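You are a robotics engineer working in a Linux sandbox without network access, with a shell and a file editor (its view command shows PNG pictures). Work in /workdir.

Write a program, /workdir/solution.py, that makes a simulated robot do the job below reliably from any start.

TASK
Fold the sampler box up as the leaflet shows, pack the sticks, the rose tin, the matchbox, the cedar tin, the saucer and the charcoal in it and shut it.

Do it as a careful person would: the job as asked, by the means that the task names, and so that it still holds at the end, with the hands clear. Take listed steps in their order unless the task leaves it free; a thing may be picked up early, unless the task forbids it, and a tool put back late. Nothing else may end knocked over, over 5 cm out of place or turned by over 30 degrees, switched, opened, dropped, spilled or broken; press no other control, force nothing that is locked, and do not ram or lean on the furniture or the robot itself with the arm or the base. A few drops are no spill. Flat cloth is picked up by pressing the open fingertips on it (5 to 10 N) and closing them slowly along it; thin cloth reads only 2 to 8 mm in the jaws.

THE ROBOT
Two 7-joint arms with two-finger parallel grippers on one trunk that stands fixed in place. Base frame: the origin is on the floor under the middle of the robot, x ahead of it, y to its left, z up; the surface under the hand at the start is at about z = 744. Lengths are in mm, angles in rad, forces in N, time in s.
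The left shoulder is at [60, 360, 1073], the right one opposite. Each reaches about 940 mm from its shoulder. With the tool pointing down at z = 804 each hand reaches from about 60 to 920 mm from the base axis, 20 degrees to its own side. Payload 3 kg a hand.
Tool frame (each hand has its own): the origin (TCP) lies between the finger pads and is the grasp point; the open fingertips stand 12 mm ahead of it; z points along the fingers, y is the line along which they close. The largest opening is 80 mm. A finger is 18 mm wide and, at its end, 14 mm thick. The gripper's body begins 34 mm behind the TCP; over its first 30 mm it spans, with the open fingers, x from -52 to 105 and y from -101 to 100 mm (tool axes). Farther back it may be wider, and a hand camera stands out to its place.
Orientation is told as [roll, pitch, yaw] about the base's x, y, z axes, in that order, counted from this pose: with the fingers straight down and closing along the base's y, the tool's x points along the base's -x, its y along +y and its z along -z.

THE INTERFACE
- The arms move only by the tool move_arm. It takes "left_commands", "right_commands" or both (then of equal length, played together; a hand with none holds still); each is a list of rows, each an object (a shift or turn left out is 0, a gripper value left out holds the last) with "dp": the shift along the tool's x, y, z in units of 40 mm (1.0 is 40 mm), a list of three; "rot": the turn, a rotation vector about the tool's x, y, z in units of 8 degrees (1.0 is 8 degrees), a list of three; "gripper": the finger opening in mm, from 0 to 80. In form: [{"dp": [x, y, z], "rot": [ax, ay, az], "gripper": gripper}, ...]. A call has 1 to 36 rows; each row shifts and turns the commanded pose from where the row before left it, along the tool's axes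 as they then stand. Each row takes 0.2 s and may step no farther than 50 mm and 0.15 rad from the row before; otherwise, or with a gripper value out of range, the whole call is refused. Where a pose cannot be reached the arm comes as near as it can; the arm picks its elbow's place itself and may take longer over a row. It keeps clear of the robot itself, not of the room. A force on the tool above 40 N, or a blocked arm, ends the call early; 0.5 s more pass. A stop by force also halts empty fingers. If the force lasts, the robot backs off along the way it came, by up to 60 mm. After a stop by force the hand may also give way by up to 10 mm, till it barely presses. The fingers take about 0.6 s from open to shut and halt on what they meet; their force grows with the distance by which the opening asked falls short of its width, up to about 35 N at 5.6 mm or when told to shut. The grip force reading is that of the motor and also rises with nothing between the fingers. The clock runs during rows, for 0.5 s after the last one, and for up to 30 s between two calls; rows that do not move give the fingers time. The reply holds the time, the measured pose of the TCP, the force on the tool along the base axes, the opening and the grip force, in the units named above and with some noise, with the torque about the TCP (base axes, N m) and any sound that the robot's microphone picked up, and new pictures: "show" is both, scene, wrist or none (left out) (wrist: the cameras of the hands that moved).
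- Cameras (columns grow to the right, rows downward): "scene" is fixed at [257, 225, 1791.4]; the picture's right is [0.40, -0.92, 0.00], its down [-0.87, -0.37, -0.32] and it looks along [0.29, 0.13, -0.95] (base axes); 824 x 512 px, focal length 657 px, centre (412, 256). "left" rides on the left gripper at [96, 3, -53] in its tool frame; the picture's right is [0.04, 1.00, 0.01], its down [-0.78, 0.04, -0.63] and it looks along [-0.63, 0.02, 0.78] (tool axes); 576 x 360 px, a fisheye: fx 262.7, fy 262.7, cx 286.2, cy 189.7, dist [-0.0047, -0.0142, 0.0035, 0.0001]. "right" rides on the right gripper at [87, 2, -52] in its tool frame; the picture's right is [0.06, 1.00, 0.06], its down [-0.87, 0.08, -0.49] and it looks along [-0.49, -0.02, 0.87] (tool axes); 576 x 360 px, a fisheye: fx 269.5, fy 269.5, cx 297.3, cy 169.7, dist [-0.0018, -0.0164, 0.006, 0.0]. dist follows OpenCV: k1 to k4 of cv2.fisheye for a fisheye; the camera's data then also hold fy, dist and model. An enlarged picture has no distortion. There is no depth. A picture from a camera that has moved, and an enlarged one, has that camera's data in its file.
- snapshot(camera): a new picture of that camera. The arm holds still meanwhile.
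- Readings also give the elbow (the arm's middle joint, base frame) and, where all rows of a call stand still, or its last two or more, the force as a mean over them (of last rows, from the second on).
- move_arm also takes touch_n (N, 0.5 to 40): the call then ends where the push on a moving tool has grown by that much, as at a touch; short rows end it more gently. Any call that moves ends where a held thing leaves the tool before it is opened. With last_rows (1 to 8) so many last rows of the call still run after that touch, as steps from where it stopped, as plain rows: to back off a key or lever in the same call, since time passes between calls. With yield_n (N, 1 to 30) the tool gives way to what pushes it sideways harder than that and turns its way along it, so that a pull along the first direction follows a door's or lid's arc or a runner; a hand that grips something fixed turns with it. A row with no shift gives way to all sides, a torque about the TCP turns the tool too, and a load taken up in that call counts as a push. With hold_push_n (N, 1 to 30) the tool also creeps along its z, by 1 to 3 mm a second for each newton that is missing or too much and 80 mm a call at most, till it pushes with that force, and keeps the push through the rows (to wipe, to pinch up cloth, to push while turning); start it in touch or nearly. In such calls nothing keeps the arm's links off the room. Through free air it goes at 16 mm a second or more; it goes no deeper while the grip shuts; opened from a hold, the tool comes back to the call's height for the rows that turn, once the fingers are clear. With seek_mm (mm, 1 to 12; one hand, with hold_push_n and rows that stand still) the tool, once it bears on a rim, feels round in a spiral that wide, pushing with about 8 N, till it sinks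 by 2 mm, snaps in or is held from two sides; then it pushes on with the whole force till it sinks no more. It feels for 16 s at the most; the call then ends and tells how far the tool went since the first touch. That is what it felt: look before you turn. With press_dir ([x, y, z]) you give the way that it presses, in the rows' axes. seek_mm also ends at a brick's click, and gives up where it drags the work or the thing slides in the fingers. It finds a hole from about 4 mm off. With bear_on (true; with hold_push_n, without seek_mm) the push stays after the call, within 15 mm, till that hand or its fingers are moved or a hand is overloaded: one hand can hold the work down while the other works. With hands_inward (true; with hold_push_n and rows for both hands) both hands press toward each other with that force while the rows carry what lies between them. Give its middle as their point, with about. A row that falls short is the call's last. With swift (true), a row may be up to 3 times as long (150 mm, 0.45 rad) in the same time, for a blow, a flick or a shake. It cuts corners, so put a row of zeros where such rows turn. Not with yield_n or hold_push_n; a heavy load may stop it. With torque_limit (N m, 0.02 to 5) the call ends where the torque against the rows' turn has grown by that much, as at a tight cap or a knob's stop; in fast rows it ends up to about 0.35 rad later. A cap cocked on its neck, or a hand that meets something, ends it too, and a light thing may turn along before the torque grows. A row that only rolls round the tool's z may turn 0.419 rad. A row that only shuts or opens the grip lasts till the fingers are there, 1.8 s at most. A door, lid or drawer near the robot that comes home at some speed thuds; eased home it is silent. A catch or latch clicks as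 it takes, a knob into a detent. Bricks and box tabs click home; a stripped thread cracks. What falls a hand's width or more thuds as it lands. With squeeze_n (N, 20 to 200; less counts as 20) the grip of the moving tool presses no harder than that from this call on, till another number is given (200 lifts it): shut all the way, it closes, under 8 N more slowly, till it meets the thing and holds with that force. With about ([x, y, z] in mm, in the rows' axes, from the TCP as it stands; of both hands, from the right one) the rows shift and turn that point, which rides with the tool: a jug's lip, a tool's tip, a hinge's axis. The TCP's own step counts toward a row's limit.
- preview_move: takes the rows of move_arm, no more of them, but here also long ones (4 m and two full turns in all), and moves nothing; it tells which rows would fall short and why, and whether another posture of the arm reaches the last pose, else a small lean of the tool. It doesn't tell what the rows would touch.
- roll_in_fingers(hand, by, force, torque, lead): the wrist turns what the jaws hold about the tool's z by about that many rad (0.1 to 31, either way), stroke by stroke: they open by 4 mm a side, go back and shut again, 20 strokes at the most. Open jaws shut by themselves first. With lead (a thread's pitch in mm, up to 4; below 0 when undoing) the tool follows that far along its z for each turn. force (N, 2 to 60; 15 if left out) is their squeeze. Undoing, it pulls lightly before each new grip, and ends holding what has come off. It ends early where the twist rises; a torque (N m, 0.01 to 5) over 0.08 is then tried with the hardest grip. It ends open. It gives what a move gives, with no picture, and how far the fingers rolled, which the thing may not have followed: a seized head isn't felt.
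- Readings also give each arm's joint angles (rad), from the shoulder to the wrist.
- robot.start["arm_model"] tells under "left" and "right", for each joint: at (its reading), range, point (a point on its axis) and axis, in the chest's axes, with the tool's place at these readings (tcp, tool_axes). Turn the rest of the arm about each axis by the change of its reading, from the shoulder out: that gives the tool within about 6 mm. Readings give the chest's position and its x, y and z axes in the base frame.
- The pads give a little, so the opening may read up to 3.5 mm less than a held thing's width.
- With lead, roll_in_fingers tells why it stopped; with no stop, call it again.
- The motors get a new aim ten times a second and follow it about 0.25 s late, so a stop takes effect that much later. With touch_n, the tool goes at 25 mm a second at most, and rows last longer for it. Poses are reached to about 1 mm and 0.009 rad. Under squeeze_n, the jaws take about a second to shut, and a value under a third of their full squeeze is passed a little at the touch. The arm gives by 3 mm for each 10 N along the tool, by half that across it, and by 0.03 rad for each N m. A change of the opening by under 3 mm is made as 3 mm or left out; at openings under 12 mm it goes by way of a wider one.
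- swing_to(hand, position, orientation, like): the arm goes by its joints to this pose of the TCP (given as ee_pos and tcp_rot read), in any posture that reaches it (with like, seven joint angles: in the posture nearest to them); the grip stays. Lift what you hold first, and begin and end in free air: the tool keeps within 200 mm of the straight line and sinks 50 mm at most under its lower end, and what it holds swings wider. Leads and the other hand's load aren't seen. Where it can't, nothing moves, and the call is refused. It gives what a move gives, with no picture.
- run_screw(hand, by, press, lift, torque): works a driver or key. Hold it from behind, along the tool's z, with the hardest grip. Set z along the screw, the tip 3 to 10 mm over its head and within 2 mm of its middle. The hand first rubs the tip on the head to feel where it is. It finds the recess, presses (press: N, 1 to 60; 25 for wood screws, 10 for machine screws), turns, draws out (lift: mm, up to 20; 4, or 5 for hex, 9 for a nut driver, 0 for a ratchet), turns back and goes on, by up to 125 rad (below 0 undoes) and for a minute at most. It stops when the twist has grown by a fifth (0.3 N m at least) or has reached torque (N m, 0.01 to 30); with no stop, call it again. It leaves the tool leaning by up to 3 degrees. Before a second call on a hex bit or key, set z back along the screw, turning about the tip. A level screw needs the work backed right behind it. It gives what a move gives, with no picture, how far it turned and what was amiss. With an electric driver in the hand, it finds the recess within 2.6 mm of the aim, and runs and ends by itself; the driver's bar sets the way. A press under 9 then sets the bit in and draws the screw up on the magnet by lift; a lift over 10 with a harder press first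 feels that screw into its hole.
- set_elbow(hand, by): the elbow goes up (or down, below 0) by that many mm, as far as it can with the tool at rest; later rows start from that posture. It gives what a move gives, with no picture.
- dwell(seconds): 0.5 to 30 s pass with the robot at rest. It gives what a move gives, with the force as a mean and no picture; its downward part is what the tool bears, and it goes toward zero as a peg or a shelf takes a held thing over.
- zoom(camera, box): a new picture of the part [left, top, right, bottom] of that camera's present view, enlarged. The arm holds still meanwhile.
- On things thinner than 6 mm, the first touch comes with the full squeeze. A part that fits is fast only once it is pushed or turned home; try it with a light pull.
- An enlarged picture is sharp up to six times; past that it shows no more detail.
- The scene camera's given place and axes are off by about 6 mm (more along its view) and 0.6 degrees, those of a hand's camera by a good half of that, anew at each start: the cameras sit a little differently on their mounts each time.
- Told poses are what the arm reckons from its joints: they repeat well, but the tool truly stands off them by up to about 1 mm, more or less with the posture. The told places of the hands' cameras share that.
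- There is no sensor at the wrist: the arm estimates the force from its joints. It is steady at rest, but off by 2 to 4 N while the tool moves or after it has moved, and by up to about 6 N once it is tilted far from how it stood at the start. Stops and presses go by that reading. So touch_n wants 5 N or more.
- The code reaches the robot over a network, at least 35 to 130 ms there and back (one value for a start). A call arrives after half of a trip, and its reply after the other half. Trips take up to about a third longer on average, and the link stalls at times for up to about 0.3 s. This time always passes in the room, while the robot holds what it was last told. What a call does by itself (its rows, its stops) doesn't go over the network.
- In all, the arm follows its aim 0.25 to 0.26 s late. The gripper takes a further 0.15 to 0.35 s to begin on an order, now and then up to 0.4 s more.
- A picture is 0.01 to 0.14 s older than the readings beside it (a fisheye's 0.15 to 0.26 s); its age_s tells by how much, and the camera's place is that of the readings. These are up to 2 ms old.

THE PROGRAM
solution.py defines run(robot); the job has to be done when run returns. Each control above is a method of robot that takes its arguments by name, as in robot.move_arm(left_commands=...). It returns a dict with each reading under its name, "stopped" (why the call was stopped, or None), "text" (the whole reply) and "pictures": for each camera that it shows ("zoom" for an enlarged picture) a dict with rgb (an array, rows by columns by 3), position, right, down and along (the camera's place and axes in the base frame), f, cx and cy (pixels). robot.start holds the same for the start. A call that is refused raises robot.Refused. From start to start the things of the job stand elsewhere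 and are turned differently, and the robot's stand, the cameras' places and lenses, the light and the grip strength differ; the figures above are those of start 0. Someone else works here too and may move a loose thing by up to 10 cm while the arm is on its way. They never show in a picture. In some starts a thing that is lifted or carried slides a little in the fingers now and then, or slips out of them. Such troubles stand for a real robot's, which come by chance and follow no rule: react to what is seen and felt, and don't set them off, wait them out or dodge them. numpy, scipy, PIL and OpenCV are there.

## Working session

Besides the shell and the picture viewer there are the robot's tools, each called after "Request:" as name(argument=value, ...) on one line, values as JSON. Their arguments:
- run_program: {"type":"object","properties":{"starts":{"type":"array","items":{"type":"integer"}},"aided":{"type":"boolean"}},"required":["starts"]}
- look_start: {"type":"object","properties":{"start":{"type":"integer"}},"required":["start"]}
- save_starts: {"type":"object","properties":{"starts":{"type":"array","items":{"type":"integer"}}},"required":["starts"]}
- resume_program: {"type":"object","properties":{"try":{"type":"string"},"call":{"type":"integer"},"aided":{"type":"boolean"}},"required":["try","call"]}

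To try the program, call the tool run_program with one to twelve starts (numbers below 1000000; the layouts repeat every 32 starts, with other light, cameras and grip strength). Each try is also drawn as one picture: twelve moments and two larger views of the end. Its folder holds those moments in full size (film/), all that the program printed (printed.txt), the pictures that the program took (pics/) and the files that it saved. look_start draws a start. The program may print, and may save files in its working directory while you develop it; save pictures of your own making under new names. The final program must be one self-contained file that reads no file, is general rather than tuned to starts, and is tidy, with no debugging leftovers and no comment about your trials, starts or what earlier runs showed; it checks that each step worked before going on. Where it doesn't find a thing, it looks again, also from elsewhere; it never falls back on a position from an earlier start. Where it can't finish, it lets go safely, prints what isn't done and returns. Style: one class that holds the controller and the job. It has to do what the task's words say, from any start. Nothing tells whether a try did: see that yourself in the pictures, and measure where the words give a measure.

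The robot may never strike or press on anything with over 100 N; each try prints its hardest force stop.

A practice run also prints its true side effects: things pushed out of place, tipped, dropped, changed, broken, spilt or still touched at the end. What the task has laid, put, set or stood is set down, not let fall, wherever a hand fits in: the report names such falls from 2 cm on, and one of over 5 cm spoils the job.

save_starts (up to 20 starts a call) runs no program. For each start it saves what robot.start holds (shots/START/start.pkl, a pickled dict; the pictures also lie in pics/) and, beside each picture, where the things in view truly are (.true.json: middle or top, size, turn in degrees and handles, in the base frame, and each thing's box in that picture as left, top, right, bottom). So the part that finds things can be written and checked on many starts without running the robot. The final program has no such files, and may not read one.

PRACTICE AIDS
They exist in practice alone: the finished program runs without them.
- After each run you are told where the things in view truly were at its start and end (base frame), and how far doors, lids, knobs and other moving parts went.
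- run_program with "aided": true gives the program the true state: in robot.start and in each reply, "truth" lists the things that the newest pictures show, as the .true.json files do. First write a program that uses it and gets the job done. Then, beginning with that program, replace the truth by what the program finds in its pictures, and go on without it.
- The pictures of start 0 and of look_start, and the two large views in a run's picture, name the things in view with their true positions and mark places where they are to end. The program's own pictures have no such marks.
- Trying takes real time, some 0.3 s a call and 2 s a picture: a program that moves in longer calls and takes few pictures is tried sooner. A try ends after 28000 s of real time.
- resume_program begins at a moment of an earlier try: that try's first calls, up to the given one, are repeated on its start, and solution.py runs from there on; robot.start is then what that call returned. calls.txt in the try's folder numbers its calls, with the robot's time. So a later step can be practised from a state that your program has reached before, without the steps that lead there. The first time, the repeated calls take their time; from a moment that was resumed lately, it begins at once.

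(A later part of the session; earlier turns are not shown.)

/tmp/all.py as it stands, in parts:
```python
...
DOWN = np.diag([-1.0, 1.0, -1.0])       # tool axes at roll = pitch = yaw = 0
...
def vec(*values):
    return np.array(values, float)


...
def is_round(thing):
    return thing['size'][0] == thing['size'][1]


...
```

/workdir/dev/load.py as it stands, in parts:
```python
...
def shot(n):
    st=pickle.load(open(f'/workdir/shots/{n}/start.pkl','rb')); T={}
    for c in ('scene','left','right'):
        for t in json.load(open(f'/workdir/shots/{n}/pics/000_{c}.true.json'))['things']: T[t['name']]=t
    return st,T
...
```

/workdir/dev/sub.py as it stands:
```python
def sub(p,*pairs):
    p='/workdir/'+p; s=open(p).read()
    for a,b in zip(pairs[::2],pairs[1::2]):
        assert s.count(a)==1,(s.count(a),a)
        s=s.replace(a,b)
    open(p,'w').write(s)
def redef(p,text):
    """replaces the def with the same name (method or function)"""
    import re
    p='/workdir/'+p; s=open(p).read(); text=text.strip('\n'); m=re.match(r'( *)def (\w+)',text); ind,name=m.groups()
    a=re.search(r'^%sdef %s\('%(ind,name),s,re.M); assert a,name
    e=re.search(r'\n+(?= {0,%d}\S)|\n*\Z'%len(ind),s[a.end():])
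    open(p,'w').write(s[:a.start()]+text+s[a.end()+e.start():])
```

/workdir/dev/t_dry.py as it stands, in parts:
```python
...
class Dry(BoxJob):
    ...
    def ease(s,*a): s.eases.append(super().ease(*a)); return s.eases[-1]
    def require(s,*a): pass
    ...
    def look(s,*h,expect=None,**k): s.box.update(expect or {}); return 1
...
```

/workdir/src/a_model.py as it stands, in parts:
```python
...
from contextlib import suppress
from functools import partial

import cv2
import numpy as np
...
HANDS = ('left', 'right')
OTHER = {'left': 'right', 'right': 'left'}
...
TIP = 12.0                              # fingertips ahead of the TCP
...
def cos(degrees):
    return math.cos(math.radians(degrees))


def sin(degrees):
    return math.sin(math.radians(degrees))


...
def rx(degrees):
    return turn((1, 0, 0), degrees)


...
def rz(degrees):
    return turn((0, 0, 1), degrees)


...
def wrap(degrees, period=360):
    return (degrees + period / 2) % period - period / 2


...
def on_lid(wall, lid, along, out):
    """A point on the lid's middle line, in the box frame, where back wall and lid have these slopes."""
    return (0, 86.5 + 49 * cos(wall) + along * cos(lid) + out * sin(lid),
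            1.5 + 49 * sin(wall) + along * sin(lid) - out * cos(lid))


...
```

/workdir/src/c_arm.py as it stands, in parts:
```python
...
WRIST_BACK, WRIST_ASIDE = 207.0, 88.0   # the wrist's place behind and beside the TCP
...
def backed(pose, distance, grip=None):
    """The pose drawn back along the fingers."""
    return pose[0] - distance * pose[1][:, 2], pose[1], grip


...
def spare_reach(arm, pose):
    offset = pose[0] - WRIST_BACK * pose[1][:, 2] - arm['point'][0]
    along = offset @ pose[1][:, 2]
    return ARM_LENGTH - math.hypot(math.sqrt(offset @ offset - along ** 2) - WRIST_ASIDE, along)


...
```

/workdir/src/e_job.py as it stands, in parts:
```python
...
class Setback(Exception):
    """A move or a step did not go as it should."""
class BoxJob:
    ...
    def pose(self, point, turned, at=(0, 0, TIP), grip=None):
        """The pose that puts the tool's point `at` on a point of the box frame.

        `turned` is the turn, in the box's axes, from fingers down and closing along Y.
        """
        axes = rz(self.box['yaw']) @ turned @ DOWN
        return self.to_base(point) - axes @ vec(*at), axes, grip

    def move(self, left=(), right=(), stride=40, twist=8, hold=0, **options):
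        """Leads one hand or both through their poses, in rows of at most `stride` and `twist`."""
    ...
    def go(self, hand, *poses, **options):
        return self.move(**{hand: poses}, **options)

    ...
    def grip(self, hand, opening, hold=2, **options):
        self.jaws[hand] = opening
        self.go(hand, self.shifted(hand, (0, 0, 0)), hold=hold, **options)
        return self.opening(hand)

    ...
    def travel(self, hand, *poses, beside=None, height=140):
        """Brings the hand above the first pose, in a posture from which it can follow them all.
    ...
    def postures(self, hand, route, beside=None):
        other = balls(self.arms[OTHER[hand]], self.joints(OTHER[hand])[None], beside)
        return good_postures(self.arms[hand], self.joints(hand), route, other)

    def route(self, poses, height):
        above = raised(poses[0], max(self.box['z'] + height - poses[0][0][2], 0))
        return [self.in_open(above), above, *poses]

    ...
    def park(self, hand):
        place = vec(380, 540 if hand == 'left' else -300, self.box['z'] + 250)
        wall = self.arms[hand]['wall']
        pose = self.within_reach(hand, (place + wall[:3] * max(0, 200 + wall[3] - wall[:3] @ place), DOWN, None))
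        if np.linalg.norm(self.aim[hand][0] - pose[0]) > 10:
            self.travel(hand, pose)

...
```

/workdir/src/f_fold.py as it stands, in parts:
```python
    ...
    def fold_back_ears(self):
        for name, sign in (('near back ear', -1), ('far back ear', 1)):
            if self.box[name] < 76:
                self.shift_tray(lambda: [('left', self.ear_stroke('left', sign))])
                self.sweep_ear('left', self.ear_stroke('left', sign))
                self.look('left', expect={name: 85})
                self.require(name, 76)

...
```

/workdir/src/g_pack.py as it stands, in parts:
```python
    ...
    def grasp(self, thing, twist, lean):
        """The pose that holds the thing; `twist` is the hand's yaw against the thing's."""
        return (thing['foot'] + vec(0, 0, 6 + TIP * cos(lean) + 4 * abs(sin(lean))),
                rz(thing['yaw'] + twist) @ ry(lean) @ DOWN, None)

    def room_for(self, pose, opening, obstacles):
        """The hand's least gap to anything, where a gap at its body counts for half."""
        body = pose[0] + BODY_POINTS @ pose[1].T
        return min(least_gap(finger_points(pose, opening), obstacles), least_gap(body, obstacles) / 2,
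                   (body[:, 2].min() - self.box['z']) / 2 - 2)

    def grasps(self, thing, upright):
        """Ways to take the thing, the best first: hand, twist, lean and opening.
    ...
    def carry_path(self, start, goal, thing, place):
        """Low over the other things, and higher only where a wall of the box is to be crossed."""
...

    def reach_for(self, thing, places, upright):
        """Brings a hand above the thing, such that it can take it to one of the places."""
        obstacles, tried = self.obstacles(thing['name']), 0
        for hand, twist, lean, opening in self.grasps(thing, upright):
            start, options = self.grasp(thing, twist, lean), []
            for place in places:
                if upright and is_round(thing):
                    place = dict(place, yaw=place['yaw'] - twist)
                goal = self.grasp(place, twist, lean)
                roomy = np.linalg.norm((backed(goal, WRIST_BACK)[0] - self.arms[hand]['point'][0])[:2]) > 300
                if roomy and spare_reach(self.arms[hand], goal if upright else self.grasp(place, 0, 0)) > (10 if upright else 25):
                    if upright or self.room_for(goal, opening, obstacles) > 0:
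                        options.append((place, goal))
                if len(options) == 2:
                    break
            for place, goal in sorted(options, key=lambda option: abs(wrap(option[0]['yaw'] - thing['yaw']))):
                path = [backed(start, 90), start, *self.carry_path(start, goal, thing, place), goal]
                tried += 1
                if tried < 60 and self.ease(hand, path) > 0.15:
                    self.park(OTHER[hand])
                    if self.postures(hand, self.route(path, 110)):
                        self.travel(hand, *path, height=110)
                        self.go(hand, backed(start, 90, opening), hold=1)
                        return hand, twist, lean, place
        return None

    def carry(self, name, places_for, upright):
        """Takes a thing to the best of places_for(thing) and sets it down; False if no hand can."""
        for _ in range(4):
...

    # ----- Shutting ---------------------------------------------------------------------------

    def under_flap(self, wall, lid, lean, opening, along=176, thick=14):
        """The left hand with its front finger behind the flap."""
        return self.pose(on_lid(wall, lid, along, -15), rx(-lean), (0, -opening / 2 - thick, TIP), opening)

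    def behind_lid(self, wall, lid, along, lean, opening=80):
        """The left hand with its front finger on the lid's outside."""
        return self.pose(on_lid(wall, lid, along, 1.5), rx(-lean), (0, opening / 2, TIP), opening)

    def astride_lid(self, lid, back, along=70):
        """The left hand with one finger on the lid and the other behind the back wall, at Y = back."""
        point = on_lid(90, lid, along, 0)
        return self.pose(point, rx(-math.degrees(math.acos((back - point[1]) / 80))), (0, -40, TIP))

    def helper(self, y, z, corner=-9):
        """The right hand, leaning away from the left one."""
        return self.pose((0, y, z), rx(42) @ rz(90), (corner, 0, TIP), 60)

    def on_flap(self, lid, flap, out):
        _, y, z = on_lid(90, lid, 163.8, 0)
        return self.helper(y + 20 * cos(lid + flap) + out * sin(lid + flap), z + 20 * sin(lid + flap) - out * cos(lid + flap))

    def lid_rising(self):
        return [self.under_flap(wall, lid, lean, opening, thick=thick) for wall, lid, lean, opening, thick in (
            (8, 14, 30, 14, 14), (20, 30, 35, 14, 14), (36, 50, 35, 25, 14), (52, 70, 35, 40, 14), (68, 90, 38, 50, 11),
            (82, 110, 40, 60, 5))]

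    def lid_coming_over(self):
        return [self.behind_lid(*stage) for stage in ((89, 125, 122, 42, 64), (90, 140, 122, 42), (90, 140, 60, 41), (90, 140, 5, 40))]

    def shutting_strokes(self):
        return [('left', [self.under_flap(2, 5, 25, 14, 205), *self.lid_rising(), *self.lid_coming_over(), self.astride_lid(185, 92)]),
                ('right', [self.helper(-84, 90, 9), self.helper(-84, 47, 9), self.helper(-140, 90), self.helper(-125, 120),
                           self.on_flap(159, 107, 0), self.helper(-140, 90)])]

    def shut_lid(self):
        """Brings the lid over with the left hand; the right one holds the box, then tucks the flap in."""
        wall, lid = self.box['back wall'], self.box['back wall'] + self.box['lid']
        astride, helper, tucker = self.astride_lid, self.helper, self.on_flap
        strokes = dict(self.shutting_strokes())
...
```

```bash
cd /workdir/dev; V=1 FROM='pack the sticks' TO='shut the lid' OMP_NUM_THREADS=1 python3 -u t_dry.py 0 5 2>&1 | cut -c1-200 | grep -v 'lim,sv' | head; V=1 FROM='pack the sticks' TO='shut the lid' OMP_NUM_THREADS=1 python3 -u t_dry.py 0 2>&1 | cut -c1-150 | grep 'lim,sv' | head -3
```

```text
    sticks True [ 180. -106.    0.] 2 0 [] []
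    rose tin True [390. -93.   0.] 2 0 [] []
    matchbox True [ 347. -203.    0.] 2 0 [] []
    sticks True [ 230. -123.    0.] 2 0 [] []
0 373s Lst FAIL pack the sticks no hand can bring the sticks into the box [1729]
    matchbox True [245. -27.   0.] 2 0 [] []
5 412s st,ro,ro,ma FAIL pack the matchbox no hand can bring the matchbox into the box [1729]  matchbox:leafr-0
```

```bash
cd /workdir; dev/py <<'EOF'
from sub import *
redef('src/g_pack.py','''    def reach_for(self, thing, places, upright):
        """Brings a hand above the thing, such that it can take it to one of the places."""
        def suits(place, hand, goal):
            """Whether the hand gets there and, on the table, can later take the thing up again upright."""
            arm, again = self.arms[hand], [self.grasp(place, twist, 0) for twist in (0, 180)]
            if np.linalg.norm((backed(goal, WRIST_BACK)[0] - arm['point'][0])[:2]) < 300 or spare_reach(arm, goal) < 10:
                return False
            return upright or (spare_reach(arm, again[0]) > 25 and self.room_for(goal, opening, obstacles) > 0
                               and any(self.room_for(pose, thing['size'][1] + 8, obstacles) > 4 for pose in again))

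        obstacles, tries = self.obstacles(thing['name']), dict.fromkeys(HANDS, 40)
        for hand, twist, lean, opening in self.grasps(thing, upright):
            start = self.grasp(thing, twist, lean)
            turned = [dict(place, yaw=place['yaw'] - twist * (upright and is_round(thing))) for place in places if tries[hand] > 0]
            options = islice((place for place in turned if suits(place, hand, self.grasp(place, twist, lean))), 2)
            for place in sorted(options, key=lambda place: abs(wrap(place['yaw'] - thing['yaw']))):
                goal = self.grasp(place, twist, lean)
                path = [backed(start, 90), start, *self.carry_path(start, goal, thing, place), goal]
                tries[hand] -= 1
                if self.ease(hand, path) > 0.15:
                    self.park(OTHER[hand])
                    if self.postures(hand, self.route(path, 110)):
                        self.travel(hand, *path, height=110)
                        self.go(hand, backed(start, 90, opening), hold=1)
                        return hand, twist, lean, place
                    tries[hand] -= 10
        return None
''')
sub('src/a_model.py','from functools import partial\n','from functools import partial\nfrom itertools import islice\n')
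EOF
cd dev; time FROM='pack the sticks' TO='shut the lid' OMP_NUM_THREADS=1 python3 -u t_dry.py 0 5 2>&1 | cut -c1-200;  OMP_NUM_THREADS=1 python3 t_shut.py 2>&1 | tail -8
```

```text
0 544s Lst,Lst,ro,Lma,Lma,Lce,sa,Lch
5 503s st,ro,ro,ma,ma,ce,sa,ch
(0, 0, 42, 0) 5 1 1 3 8 4 2 1 0 0 1 0 0 2 0 0 1 2 2 0 0 0 3 1 1 0 0 0 6 5 2 4
(-35, 0, 42, 0) 6 3 2 2 9 6 0 3 1 0 1 1 0 3 0 0 2 2 4 0 0 2 5 2 2 1 0 0 7 3 2 5
(-35, 35, 42, 0) 9 6 6 2 9 7 2 6 4 0 0 3 4 3 4 3 7 7 5 2 4 4 9 6 4 3 1 2 9 3 2 7
(0, 0, 52, 0) 9 5 5 9 9 5 8 5 6 8 9 6 7 5 5 6 5 5 5 7 5 6 8 5 5 6 6 6 7 6 9 6
(-35, 0, 52, 0) 9 6 6 9 9 6 7 6 6 8 7 5 6 5 5 5 5 6 6 7 5 6 9 6 5 6 6 6 9 7 9 7
(-35, 35, 52, 0) 9 8 8 8 9 8 7 9 7 7 7 7 6 7 7 7 7 8 8 7 7 7 9 8 7 6 6 7 9 7 9 9
(0, 35, 52, 0) 9 6 6 8 9 6 7 7 5 7 7 5 6 6 6 5 6 6 6 6 6 5 9 7 6 6 6 5 9 7 9 8
(0, 35, 42, 0) 8 5 4 3 9 7 5 4 2 0 0 1 3 4 2 0 4 4 5 1 0 4 7 4 4 3 1 0 9 5 2 7
real	0m5.245s
user	0m9.426s
sys	0m0.113s
```

```bash
cd /workdir/dev; sed -i 's/^V=.*/V=[(0,0,48,0),(-25,0,48,0),(-25,20,48,0),(0,20,48,0),(-20,20,46,0)]/' t_shut.py; OMP_NUM_THREADS=1 python3 t_shut.py 2>&1 | tail -8; ./py <<'EOF'
from load import *
o=[]
for n in range(32):
    st,T=shot(n); r=[]
    for h in HANDS:
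        R=Rotation.from_euler('xyz',st[h+'_tcp_rot']).as_matrix()@DOWN; r+=list(R.T@(vec(*st['pictures'][h]['position'])-st[h+'_ee_pos']))
    o.append(r)
o=np.array(o); print(o.min(0),o.max(0))
EOF
```

```text
(0, 0, 48, 0) 8 2 3 6 9 2 4 3 2 5 6 2 3 2 2 2 2 3 4 4 2 2 6 3 2 3 3 3 7 8 6 5
(-25, 0, 48, 0) 8 3 3 6 9 3 5 4 2 4 5 2 3 3 2 2 2 3 4 3 2 2 7 3 3 3 3 2 8 7 6 4
(-25, 20, 48, 0) 9 4 5 7 9 5 4 5 3 4 4 3 3 4 4 3 4 5 5 3 3 3 9 5 5 3 3 3 9 8 7 6
(0, 20, 48, 0) 9 3 4 6 9 3 4 4 2 4 5 2 2 3 3 2 2 4 4 3 2 2 8 4 3 2 2 2 8 9 6 6
(-20, 20, 46, 0) 9 4 4 5 9 3 3 4 2 3 3 1 2 4 3 2 2 4 5 1 2 3 7 4 4 3 1 1 9 9 5 5
[ 82.7  -4.5 -52.8  82.6  -4.6 -54.4] [ 95.6   7.1 -46.7  94.6   6.3 -48.4]
```

```bash
cd /workdir; dev/py <<'EOF'
from sub import *
s=open('../src/g_pack.py').read(); a=s.index('    # ----- Shutting')
s=s[:a]+'''    # ----- Shutting ---------------------------------------------------------------------------

    def under_flap(self, wall, lid, lean, opening, along=176, thick=14):
        """The left hand with its front finger behind the flap."""
        return self.pose(on_lid(wall, lid, along, -15), rx(-lean), (0, -opening / 2 - thick, TIP), opening)

    def behind_lid(self, wall, lid, along, lean, opening=80):
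        """The left hand with its rear finger on the lid's outside."""
        return self.pose(on_lid(wall, lid, along, 1.5), rx(-lean), (0, opening / 2, TIP), opening)

    def astride_lid(self, lid, back, along=70):
        """The left hand with one finger on the lid and the other behind the back wall, at Y = back."""
        point = on_lid(90, lid, along, 0)
        return self.pose(point, rx(-math.degrees(math.acos((back - point[1]) / 80))), (0, -40, TIP))

    def on_front_wall(self, z, y=-84):
        """The right hand over the front wall, leaning away from the left one."""
        return self.pose((-25, y, z), rx(49) @ rz(90), (9, 0, TIP), 60)

    def before_flap(self, y, z):
        return self.pose((0, y, z), rx(42) @ rz(90), (-9, 0, TIP), 60)

    def on_flap(self, lid, flap, out):
        _, y, z = on_lid(90, lid, 163.8, 0)
        return self.before_flap(y + 20 * cos(lid + flap) + out * sin(lid + flap), z + 20 * sin(lid + flap) - out * cos(lid + flap))

    def lid_rising(self):
        return [self.under_flap(wall, lid, lean, opening, thick=thick) for wall, lid, lean, opening, thick in (
            (8, 14, 30, 14, 14), (20, 30, 35, 14, 14), (36, 50, 35, 25, 14), (52, 70, 35, 40, 14), (68, 90, 38, 50, 11),
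            (82, 110, 40, 60, 5))]

    def lid_coming_over(self):
        return [self.behind_lid(*stage) for stage in ((89, 125, 122, 42, 64), (90, 140, 122, 42), (90, 140, 60, 41), (90, 140, 5, 40))]

    def shutting_strokes(self):
        return [('left', [self.under_flap(2, 5, 25, 14, 205), *self.lid_rising(), *self.lid_coming_over(), self.astride_lid(185, 92),
                          self.behind_lid(90, 90, 60, 20)]),
                ('right', [self.on_front_wall(90), self.on_front_wall(47), self.before_flap(-130, 90), self.before_flap(-120, 115),
                           self.on_flap(159, 107, 0), self.before_flap(-130, 90)])]

    def shut_lid(self):
        """Brings the lid over with the left hand; the right one holds the box, then tucks the flap in."""
        astride, holder, tucker = self.astride_lid, self.on_front_wall, self.on_flap
        strokes = dict(self.shutting_strokes())
        self.park('left')
        self.travel('right', *strokes['right'], beside=self.behind_lid(90, 140, 122, 42))
        self.go('right', holder(90), hold=1)
        self.travel('left', *strokes['left'])
        self.grip('left', 14, hold=1)
        self.look(*HANDS)
        wall, lid = self.box['back wall'], self.box['back wall'] + self.box['lid']
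        self.go('right', holder(90), holder(56), stride=15)
        self.go('right', holder(47), stride=2, hold=1)
        self.go('left', self.under_flap(wall, lid, 25, 14, 205), stride=20)
        self.go('left', self.under_flap(wall, lid, 25, 14), stride=8)
        self.go('left', *self.lid_rising(), stride=30)
        self.go('left', *self.lid_coming_over(), stride=15)
        self.go('left', astride(141, 93, 72), stride=8, hold=1)
        self.look(*HANDS, expect={'back wall': 88, 'lid': 55})
        self.require('lid', 35)
        self.go('right', holder(54, -86), stride=2)
        self.go('right', holder(60, -105), self.before_flap(-130, 90))
        self.go('left', astride(150, 90, 72), astride(159, 87, 71), stride=8)
        self.go('right', self.before_flap(-120, 115), tucker(159, 56, 20), hold=1)
        self.look(*HANDS, expect={'back wall': 88, 'lid': 72, 'flap': 56})
        self.go('right', tucker(159, 56, 2), tucker(159, 80, 0), tucker(159, 107, -3), stride=5, hold=1)
        self.move([astride(lid, 87) for lid in (163, 167, 173)],
                  [tucker(163, 107, -3), tucker(167, 107, -3), tucker(167, 95, -3)], stride=2)
        self.go('right', self.before_flap(-110, 70), self.before_flap(-130, 90))
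        self.go('left', astride(176, 90), astride(185, 92), stride=2, hold=1)
        self.go('left', astride(172, 96), stride=3)
        self.go('left', self.behind_lid(90, 90, 60, 20), stride=10, hold=1)
        self.look(*HANDS, expect={'back wall': 88, 'lid': 94, 'flap': 85})
        if self.box['back wall'] + self.box['lid'] < 177:
            raise Setback('the lid does not stay shut')
        for hand in HANDS:
            self.park(hand)
'''
open('../src/g_pack.py','w').write(s)
sub('src/a_model.py',"A point on the lid's middle line,","A point near the lid's middle line,","return (0, 86.5 + 49 * cos(wall) + along","return (15, 86.5 + 49 * cos(wall) + along")
EOF
cd dev; time FROM='set the box ready' SKIP=pack OMP_NUM_THREADS=1 python3 -u t_dry.py 2>&1 | cut -c1-200 | grep -E 'FAIL|:'; cd ..; MF=0 dev/build 079_start21 444
```

```text
9 324s . FAIL shut the lid the right arm has no posture for the next move [1780, 981]
10 288s . FAIL shut the lid the right arm has no posture for the next move [1780, 981]
19 326s . FAIL shut the lid the right arm has no posture for the next move [1780, 981]
25 349s . t the lid:liml-7
27 367s . t the lid:limr-10
real	0m16.594s
user	0m31.610s
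sys	0m0.249s
```

```bash
cd /workdir; dev/py <<'EOF'
from sub import *
sub('src/g_pack.py',"rx(42) @ rz(90), (-9, 0, TIP), 60)","rx(49) @ rz(90), (-9, 0, TIP), 60)","y + 20 * cos(lid + flap)","y + 19 * cos(lid + flap)","z + 20 * sin(lid + flap)","z + 19 * sin(lid + flap)")
EOF
cd dev; time FROM='set the box ready' SKIP=pack OMP_NUM_THREADS=1 python3 -u t_dry.py 2>&1 | cut -c1-200 | grep -E 'FAIL|:'; cd ..; MF=0 dev/build 079_start21 444
```

```text
25 349s . t the lid:liml-7
real	0m18.345s
user	0m34.908s
sys	0m0.316s
```

Request:
resume_program(try="079_start21", call=444, aided=true)

```text
start 21: the program ran to its end; ended at 652 s after 35 calls; force stops 1, the hardest at 48 N; side effects: sticks was let fall 3 cm into its place; picture: runs/080_start21/film.png
truly, at the start (base frame, mm): sampler box middle [635.0, -20.0, 747.0], turned -4.0 degrees; sticks middle [550.0, -409.0, 756.0], turned -29.0 degrees; sampler box inside top [635.0, -18.0, 749.0], turned -4.0 degrees; rose tin middle [682.0, -443.0, 757.0], turned 38.0 degrees; matchbox middle [483.0, -472.0, 754.0], turned -109.0 degrees; cedar tin middle [712.0, -346.0, 757.0], turned 123.0 degrees; saucer middle [565.0, -300.0, 754.0], turned -157.0 degrees; charcoal middle [839.0, -440.0, 756.0], turned 105.0 degrees; sampler box left side middle [524.0, -12.0, 747.0], turned to 0.0 degrees (shut 90.0, open 0.0); sampler box left front ear middle [516.0, -124.0, 747.0], turned to -0.0 degrees (shut 90.0, open 0.0); sampler box left back ear middle [532.0, 99.0, 747.0], turned to 0.0 degrees (shut 90.0, open 0.0); sampler box front wall middle [627.0, -131.0, 747.0], turned to -0.0 degrees (shut 90.0, open 0.0); sampler box wall top middle [625.0, -158.0, 747.0], turned to -0.0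 degrees (shut 90.0, open 0.0); sampler box inner wall middle [623.0, -186.0, 747.0], turned to 0.0 degrees (shut 90.0, open 0.0); sampler box back wall middle [643.0, 91.0, 747.0], turned to -0.0 degrees (shut 90.0, open 0.0); sampler box left lid wing middle [550.0, 208.0, 747.0], turned to 0.0 degrees (shut 90.0, open 0.0)
truly, at the end (base frame, mm): sampler box middle [568.0, -12.0, 747.0], turned -11.0 degrees; sticks middle [549.0, -409.0, 756.0], turned -30.0 degrees; rose tin middle [610.0, -334.0, 757.0], turned 20.0 degrees; saucer middle [564.0, -300.0, 754.0], turned -157.0 degrees; sampler box wall top middle [551.0, -94.0, 797.0], turned to 88.9 degrees (shut 90.0, open 0.0); sampler box left front ear middle [495.0, -83.0, 772.0], turned to 89.6 degrees (shut 90.0, open 0.0); sampler box front wall middle [551.0, -97.0, 772.0], turned to 89.4 degrees (shut 90.0, open 0.0); sampler box inner wall middle [552.0, -90.0, 772.0], turned to 90.2 degrees (shut 90.0, open 0.0); green leaf bowl middle [623.0, 469.0, 761.0], turned -118.0 degrees; sampler box left side middle [483.0, 5.0, 772.0], turned to 89.6 degrees (shut 90.0, open 0.0); sampler box lid middle [569.0, -5.0, 793.0], turned to 94.7 degrees (shut 90.0, open 0.0); sampler box left lid wing middle [488.0, 9.0, 774.0], turned to 90.7 degrees (shut 90.0, open 0.0); sampler box right side middle [653.0, -29.0, 772.0], turned to 89.6 degrees (shut 90.0, open 0.0); yellow leaf bowl middle [717.0, 453.0, 761.0], turned -84.0 degrees; sampler box left back ear middle [526.0, 82.0, 772.0], turned to 89.5 degrees (shut 90.0, open 0.0)
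truly, parts that move: sampler box left side turns from 90 (shut) to 0 (open) degrees: 0 at the start, 0 to 89.6 on the way, 89.6 at the end; sampler box left front ear turns from 90 (shut) to 0 (open) degrees: -0 at the start, -0 to 89.6 on the way, 89.6 at the end; sampler box left back ear turns from 90 (shut) to 0 (open) degrees: 0 at the start, 0 to 96.2 on the way, 89.5 at the end; sampler box front wall turns from 90 (shut) to 0 (open) degrees: -0 at the start, -0 to 89.4 on the way, 89.4 at the end; sampler box wall top turns from 90 (shut) to 0 (open) degrees: -0 at the start, -0 to 88.9 on the way, 88.9 at the end; sampler box inner wall turns from 90 (shut) to 0 (open) degrees: 0 at the start, 0 to 90.3 on the way, 90.2 at the end; sampler box back wall turns from 90 (shut) to 0 (open) degrees: -0 at the start, -0 to 90.7 on the way, 87.6 at the end; sampler box left lid wing turns from 90 (shut) to 0 (open) degrees: 0 at the start, 0 to 91.5 on the way, 90.7 at the end
```

```bash
cd /workdir; M=1 dev/lg
```

```text
#### runs/080_start21
== shut_lid MARK 444 0s
    m #445 travel l[-267 513 238] F[1 -2 -2] w79.7 [-2.5 1.0 2.0 2.6 -0.9 1.2 0.2] [-81 570 1279]
    m #446 shut_lid:5 r[33 -42 128] F[0 0 -0] w37.1 c492
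    m #447 travel r[-25 -78 133] F[3 1 -0] w37.1 [-0.8 0.6 1.2 2.4 1.2 0.2 -2.2] [267 -447 1310]
    m #448 shut_lid:6 r[-25 -78 97] F[2 -0 0] w60.2 c559
    m #449 travel l[16 358 129] F[1 0 -1] w79.7 [-1.2 1.1 1.3 2.0 -0.7 1.0 0.2] [234 606 1200]
    m #450 shut_lid:8 l[15 358 129] F[1 0 -1] w13.8 c413
  L #452 shut_lid:9 0.79 mv[-1 -1 -0] err[1.3 -0.1 -0.6] y0.0 FW=90 WT=92(89) IW=90 lid=4? flap=56 NS=89 NFE=90 NBE=96? NWg=92? FS=90 FFE=90 FBE=96? FWg=91?
    m #453 shut_lid:11 r[-25 -78 64] F[3 -0 -0] w60.2 c408
    m #454 shut_lid:12 r[-25 -78 59] F[3 -1 16] w60.2 c407
    m #455 shut_lid:13 l[15 359 21] F[1 -0 -1] w13.8 r[-25 -78 59] F[3 -1 16] w60.2 c432
    m #456 shut_lid:14 l[15 330 19] F[1 1 -2] w13.4 r[-25 -78 59] F[3 -1 16] w60.2 c406
    m #457 shut_lid:15 l[14 47 187] F[0 1 0] w59.8 r[-25 -78 59] F[4 -0 16] w60.2 c120
    m #458 shut_lid:16 l[14 54 81] F[3 0 1] w80.0 r[-25 -78 59] F[4 -0 16] w60.2 c152
    m #459 shut_lid:17 l[15 63 70] F[1 2 -1] w79.7 r[-25 -78 59] F[3 -0 16] w60.2 c163
  L #461 shut_lid:18 0.63 mv[0 -0 -0] err[1.2 -0.1 0.4] y0.1 BW=90 lid=54(51) NBE=96 NWg=92 FBE=96 FWg=91
    m #462 shut_lid:20 r[-25 -80 61] F[3 0 -0] w60.2 c165
    m #463 shut_lid:21 r[-0 -137 84] F[2 1 -0] w60.2 c224
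    m #464 shut_lid:22 l[15 55 53] F[2 -1 1] w80.0 c218
    m #465 shut_lid:23 r[-0 -99 109] F[2 -1 1] w60.2 c201
  L #467 shut_lid:24 0.59 mv[1 -5 -1] err[1.3 0.6 -0.6] y0.8 BW=87(91) lid=75(68) flap=35(56)
    m #468 shut_lid:25 r[-0 -72 84] F[3 -4 2] w60.2 c169
    m #469 shut_lid:26 l[15 55 41] F[-0 5 7] w80.0 r[-0 -79 62] F[3 -2 1] w60.2 c159
    m #470 shut_lid:28 r[-1 -135 83] F[2 -0 0] w60.2 c217
    m #471 shut_lid:29 l[16 55 34] F[-2 -0 9] w80.0 c213
    m #472 shut_lid:30 l[15 58 53] F[-0 -1 -2] w80.0 c195
    m #473 shut_lid:31 l[15 52 123] F[3 -1 -2] w80.0 c164
  L #475 shut_lid:32 0.80 mv[2 -0 -1] err[1.6 -0.5 -0.6] y0.3 BW=88 lid=94 flap=85 NS=91? NBE=96(90) FBE=96(90)
    m #476 travel l[-281 513 238] F[1 -1 -2] w80.0 [-2.5 1.0 2.0 2.6 -0.9 1.2 0.2] [-80 571 1280]
    m #477 park:5 r[-1 -135 132] F[2 1 -0] w60.2 c622
    m #478 travel r[-75 -299 238] F[0 1 0] w60.2 [-0.2 -0.4 0.4 2.7 0.2 0.9 0.0] [2 -319 1392]
== END MARK 479 54s
```

View /workdir/runs/080_start21/film.png

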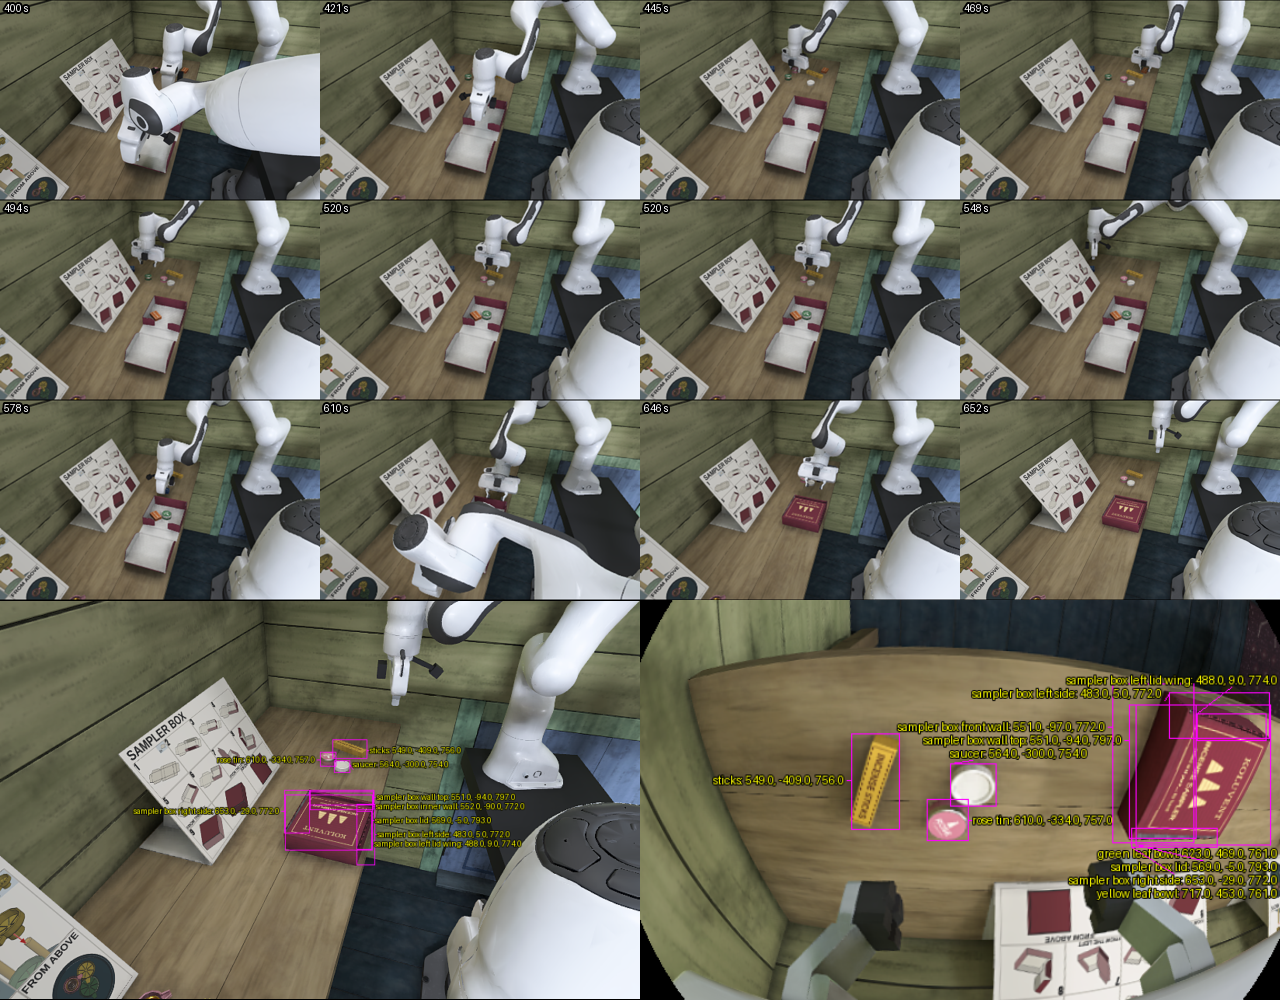

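```bash
cd /workdir; ls runs/080_start21 | head -30 | tr '\n' ' '; paste <(sed -n '296,330p' runs/080_start21/calls.txt) <(sed -n '296,330p' runs/079_start21/calls.txt) | cut -c1-100 | awk 'NR%3==0'; grep -n -E "SETBACK|! #" runs/079_start21/log.txt | head -3
```

```text
calls.txt film film.png fit452.jpg fit461.jpg fit467.jpg fit475.jpg log.txt look452.pkl look461.pkl look467.pkl look475.pkl pics printed.txt solution.py states.pkl 298 406.8 s swing_to	298 406.8 s swing_to
301 409.7 s move_arm	301 409.7 s move_arm
304 413.7 s snapshot	304 413.7 s snapshot
307 420.9 s move_arm	307 420.7 s move_arm
310 424.4 s move_arm	310 424.2 s move_arm
313 429.7 s move_arm	313 428.5 s move_arm
316 432.1 s snapshot	316 430.9 s snapshot
319 436.6 s swing_to	319 434.6 s swing_to
322 439.6 s snapshot	322 436.9 s snapshot
325 444.8 s move_arm	325 442.2 s move_arm
328 446.3 s snapshot	328 443.9 s snapshot
165:  ! #469 ['the right forearm leant on something, up to 68 N']
167:!! SETBACK stopped in row 5 (right hand): the arm was blocked; the commanded pose is now the measured one [('shut_lid', 1764), ('go', 900), ('move', 889)]
170:  ! #474 ['the right forearm leant on something, up to 13 N']
```

```bash
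cd /workdir
dev/py <<'EOF'
from sub import *
sub('src/g_pack.py',"vec(0, 0, 6 + TIP * cos(lean) + 4 * abs(sin(lean)))","vec(0, 0, 4.5 + TIP * cos(lean) + 7 * abs(sin(lean)))")
sub('src/f_fold.py',"if self.box[name] < 76:","if self.box[name] < 83:","self.look('left', expect={name: 85})\n                self.require(name, 76)","self.look('left', expect={name: 90})\n                self.require(name, 83)")
EOF
cat > dev/sm <<'EOF'
#!/bin/bash
# sm N : one summary per run (setbacks with the step they came in)
cd /workdir; for D in $(ls -d runs/* | tail -${1:-1}); do echo "## $D $(grep '^==' $D/log.txt | tail -1)"; awk '/^==/{s=$2" "$4} /^!!|leant|struck/{print "  " s, $0}' $D/log.txt | sed 's/; the commanded pose is now the measured one//; s/!! SETBACK//' | cut -c1-${CUT:-200}; done
EOF
chmod +x dev/sm; MF=2 dev/build
```

```text
(no output)
```

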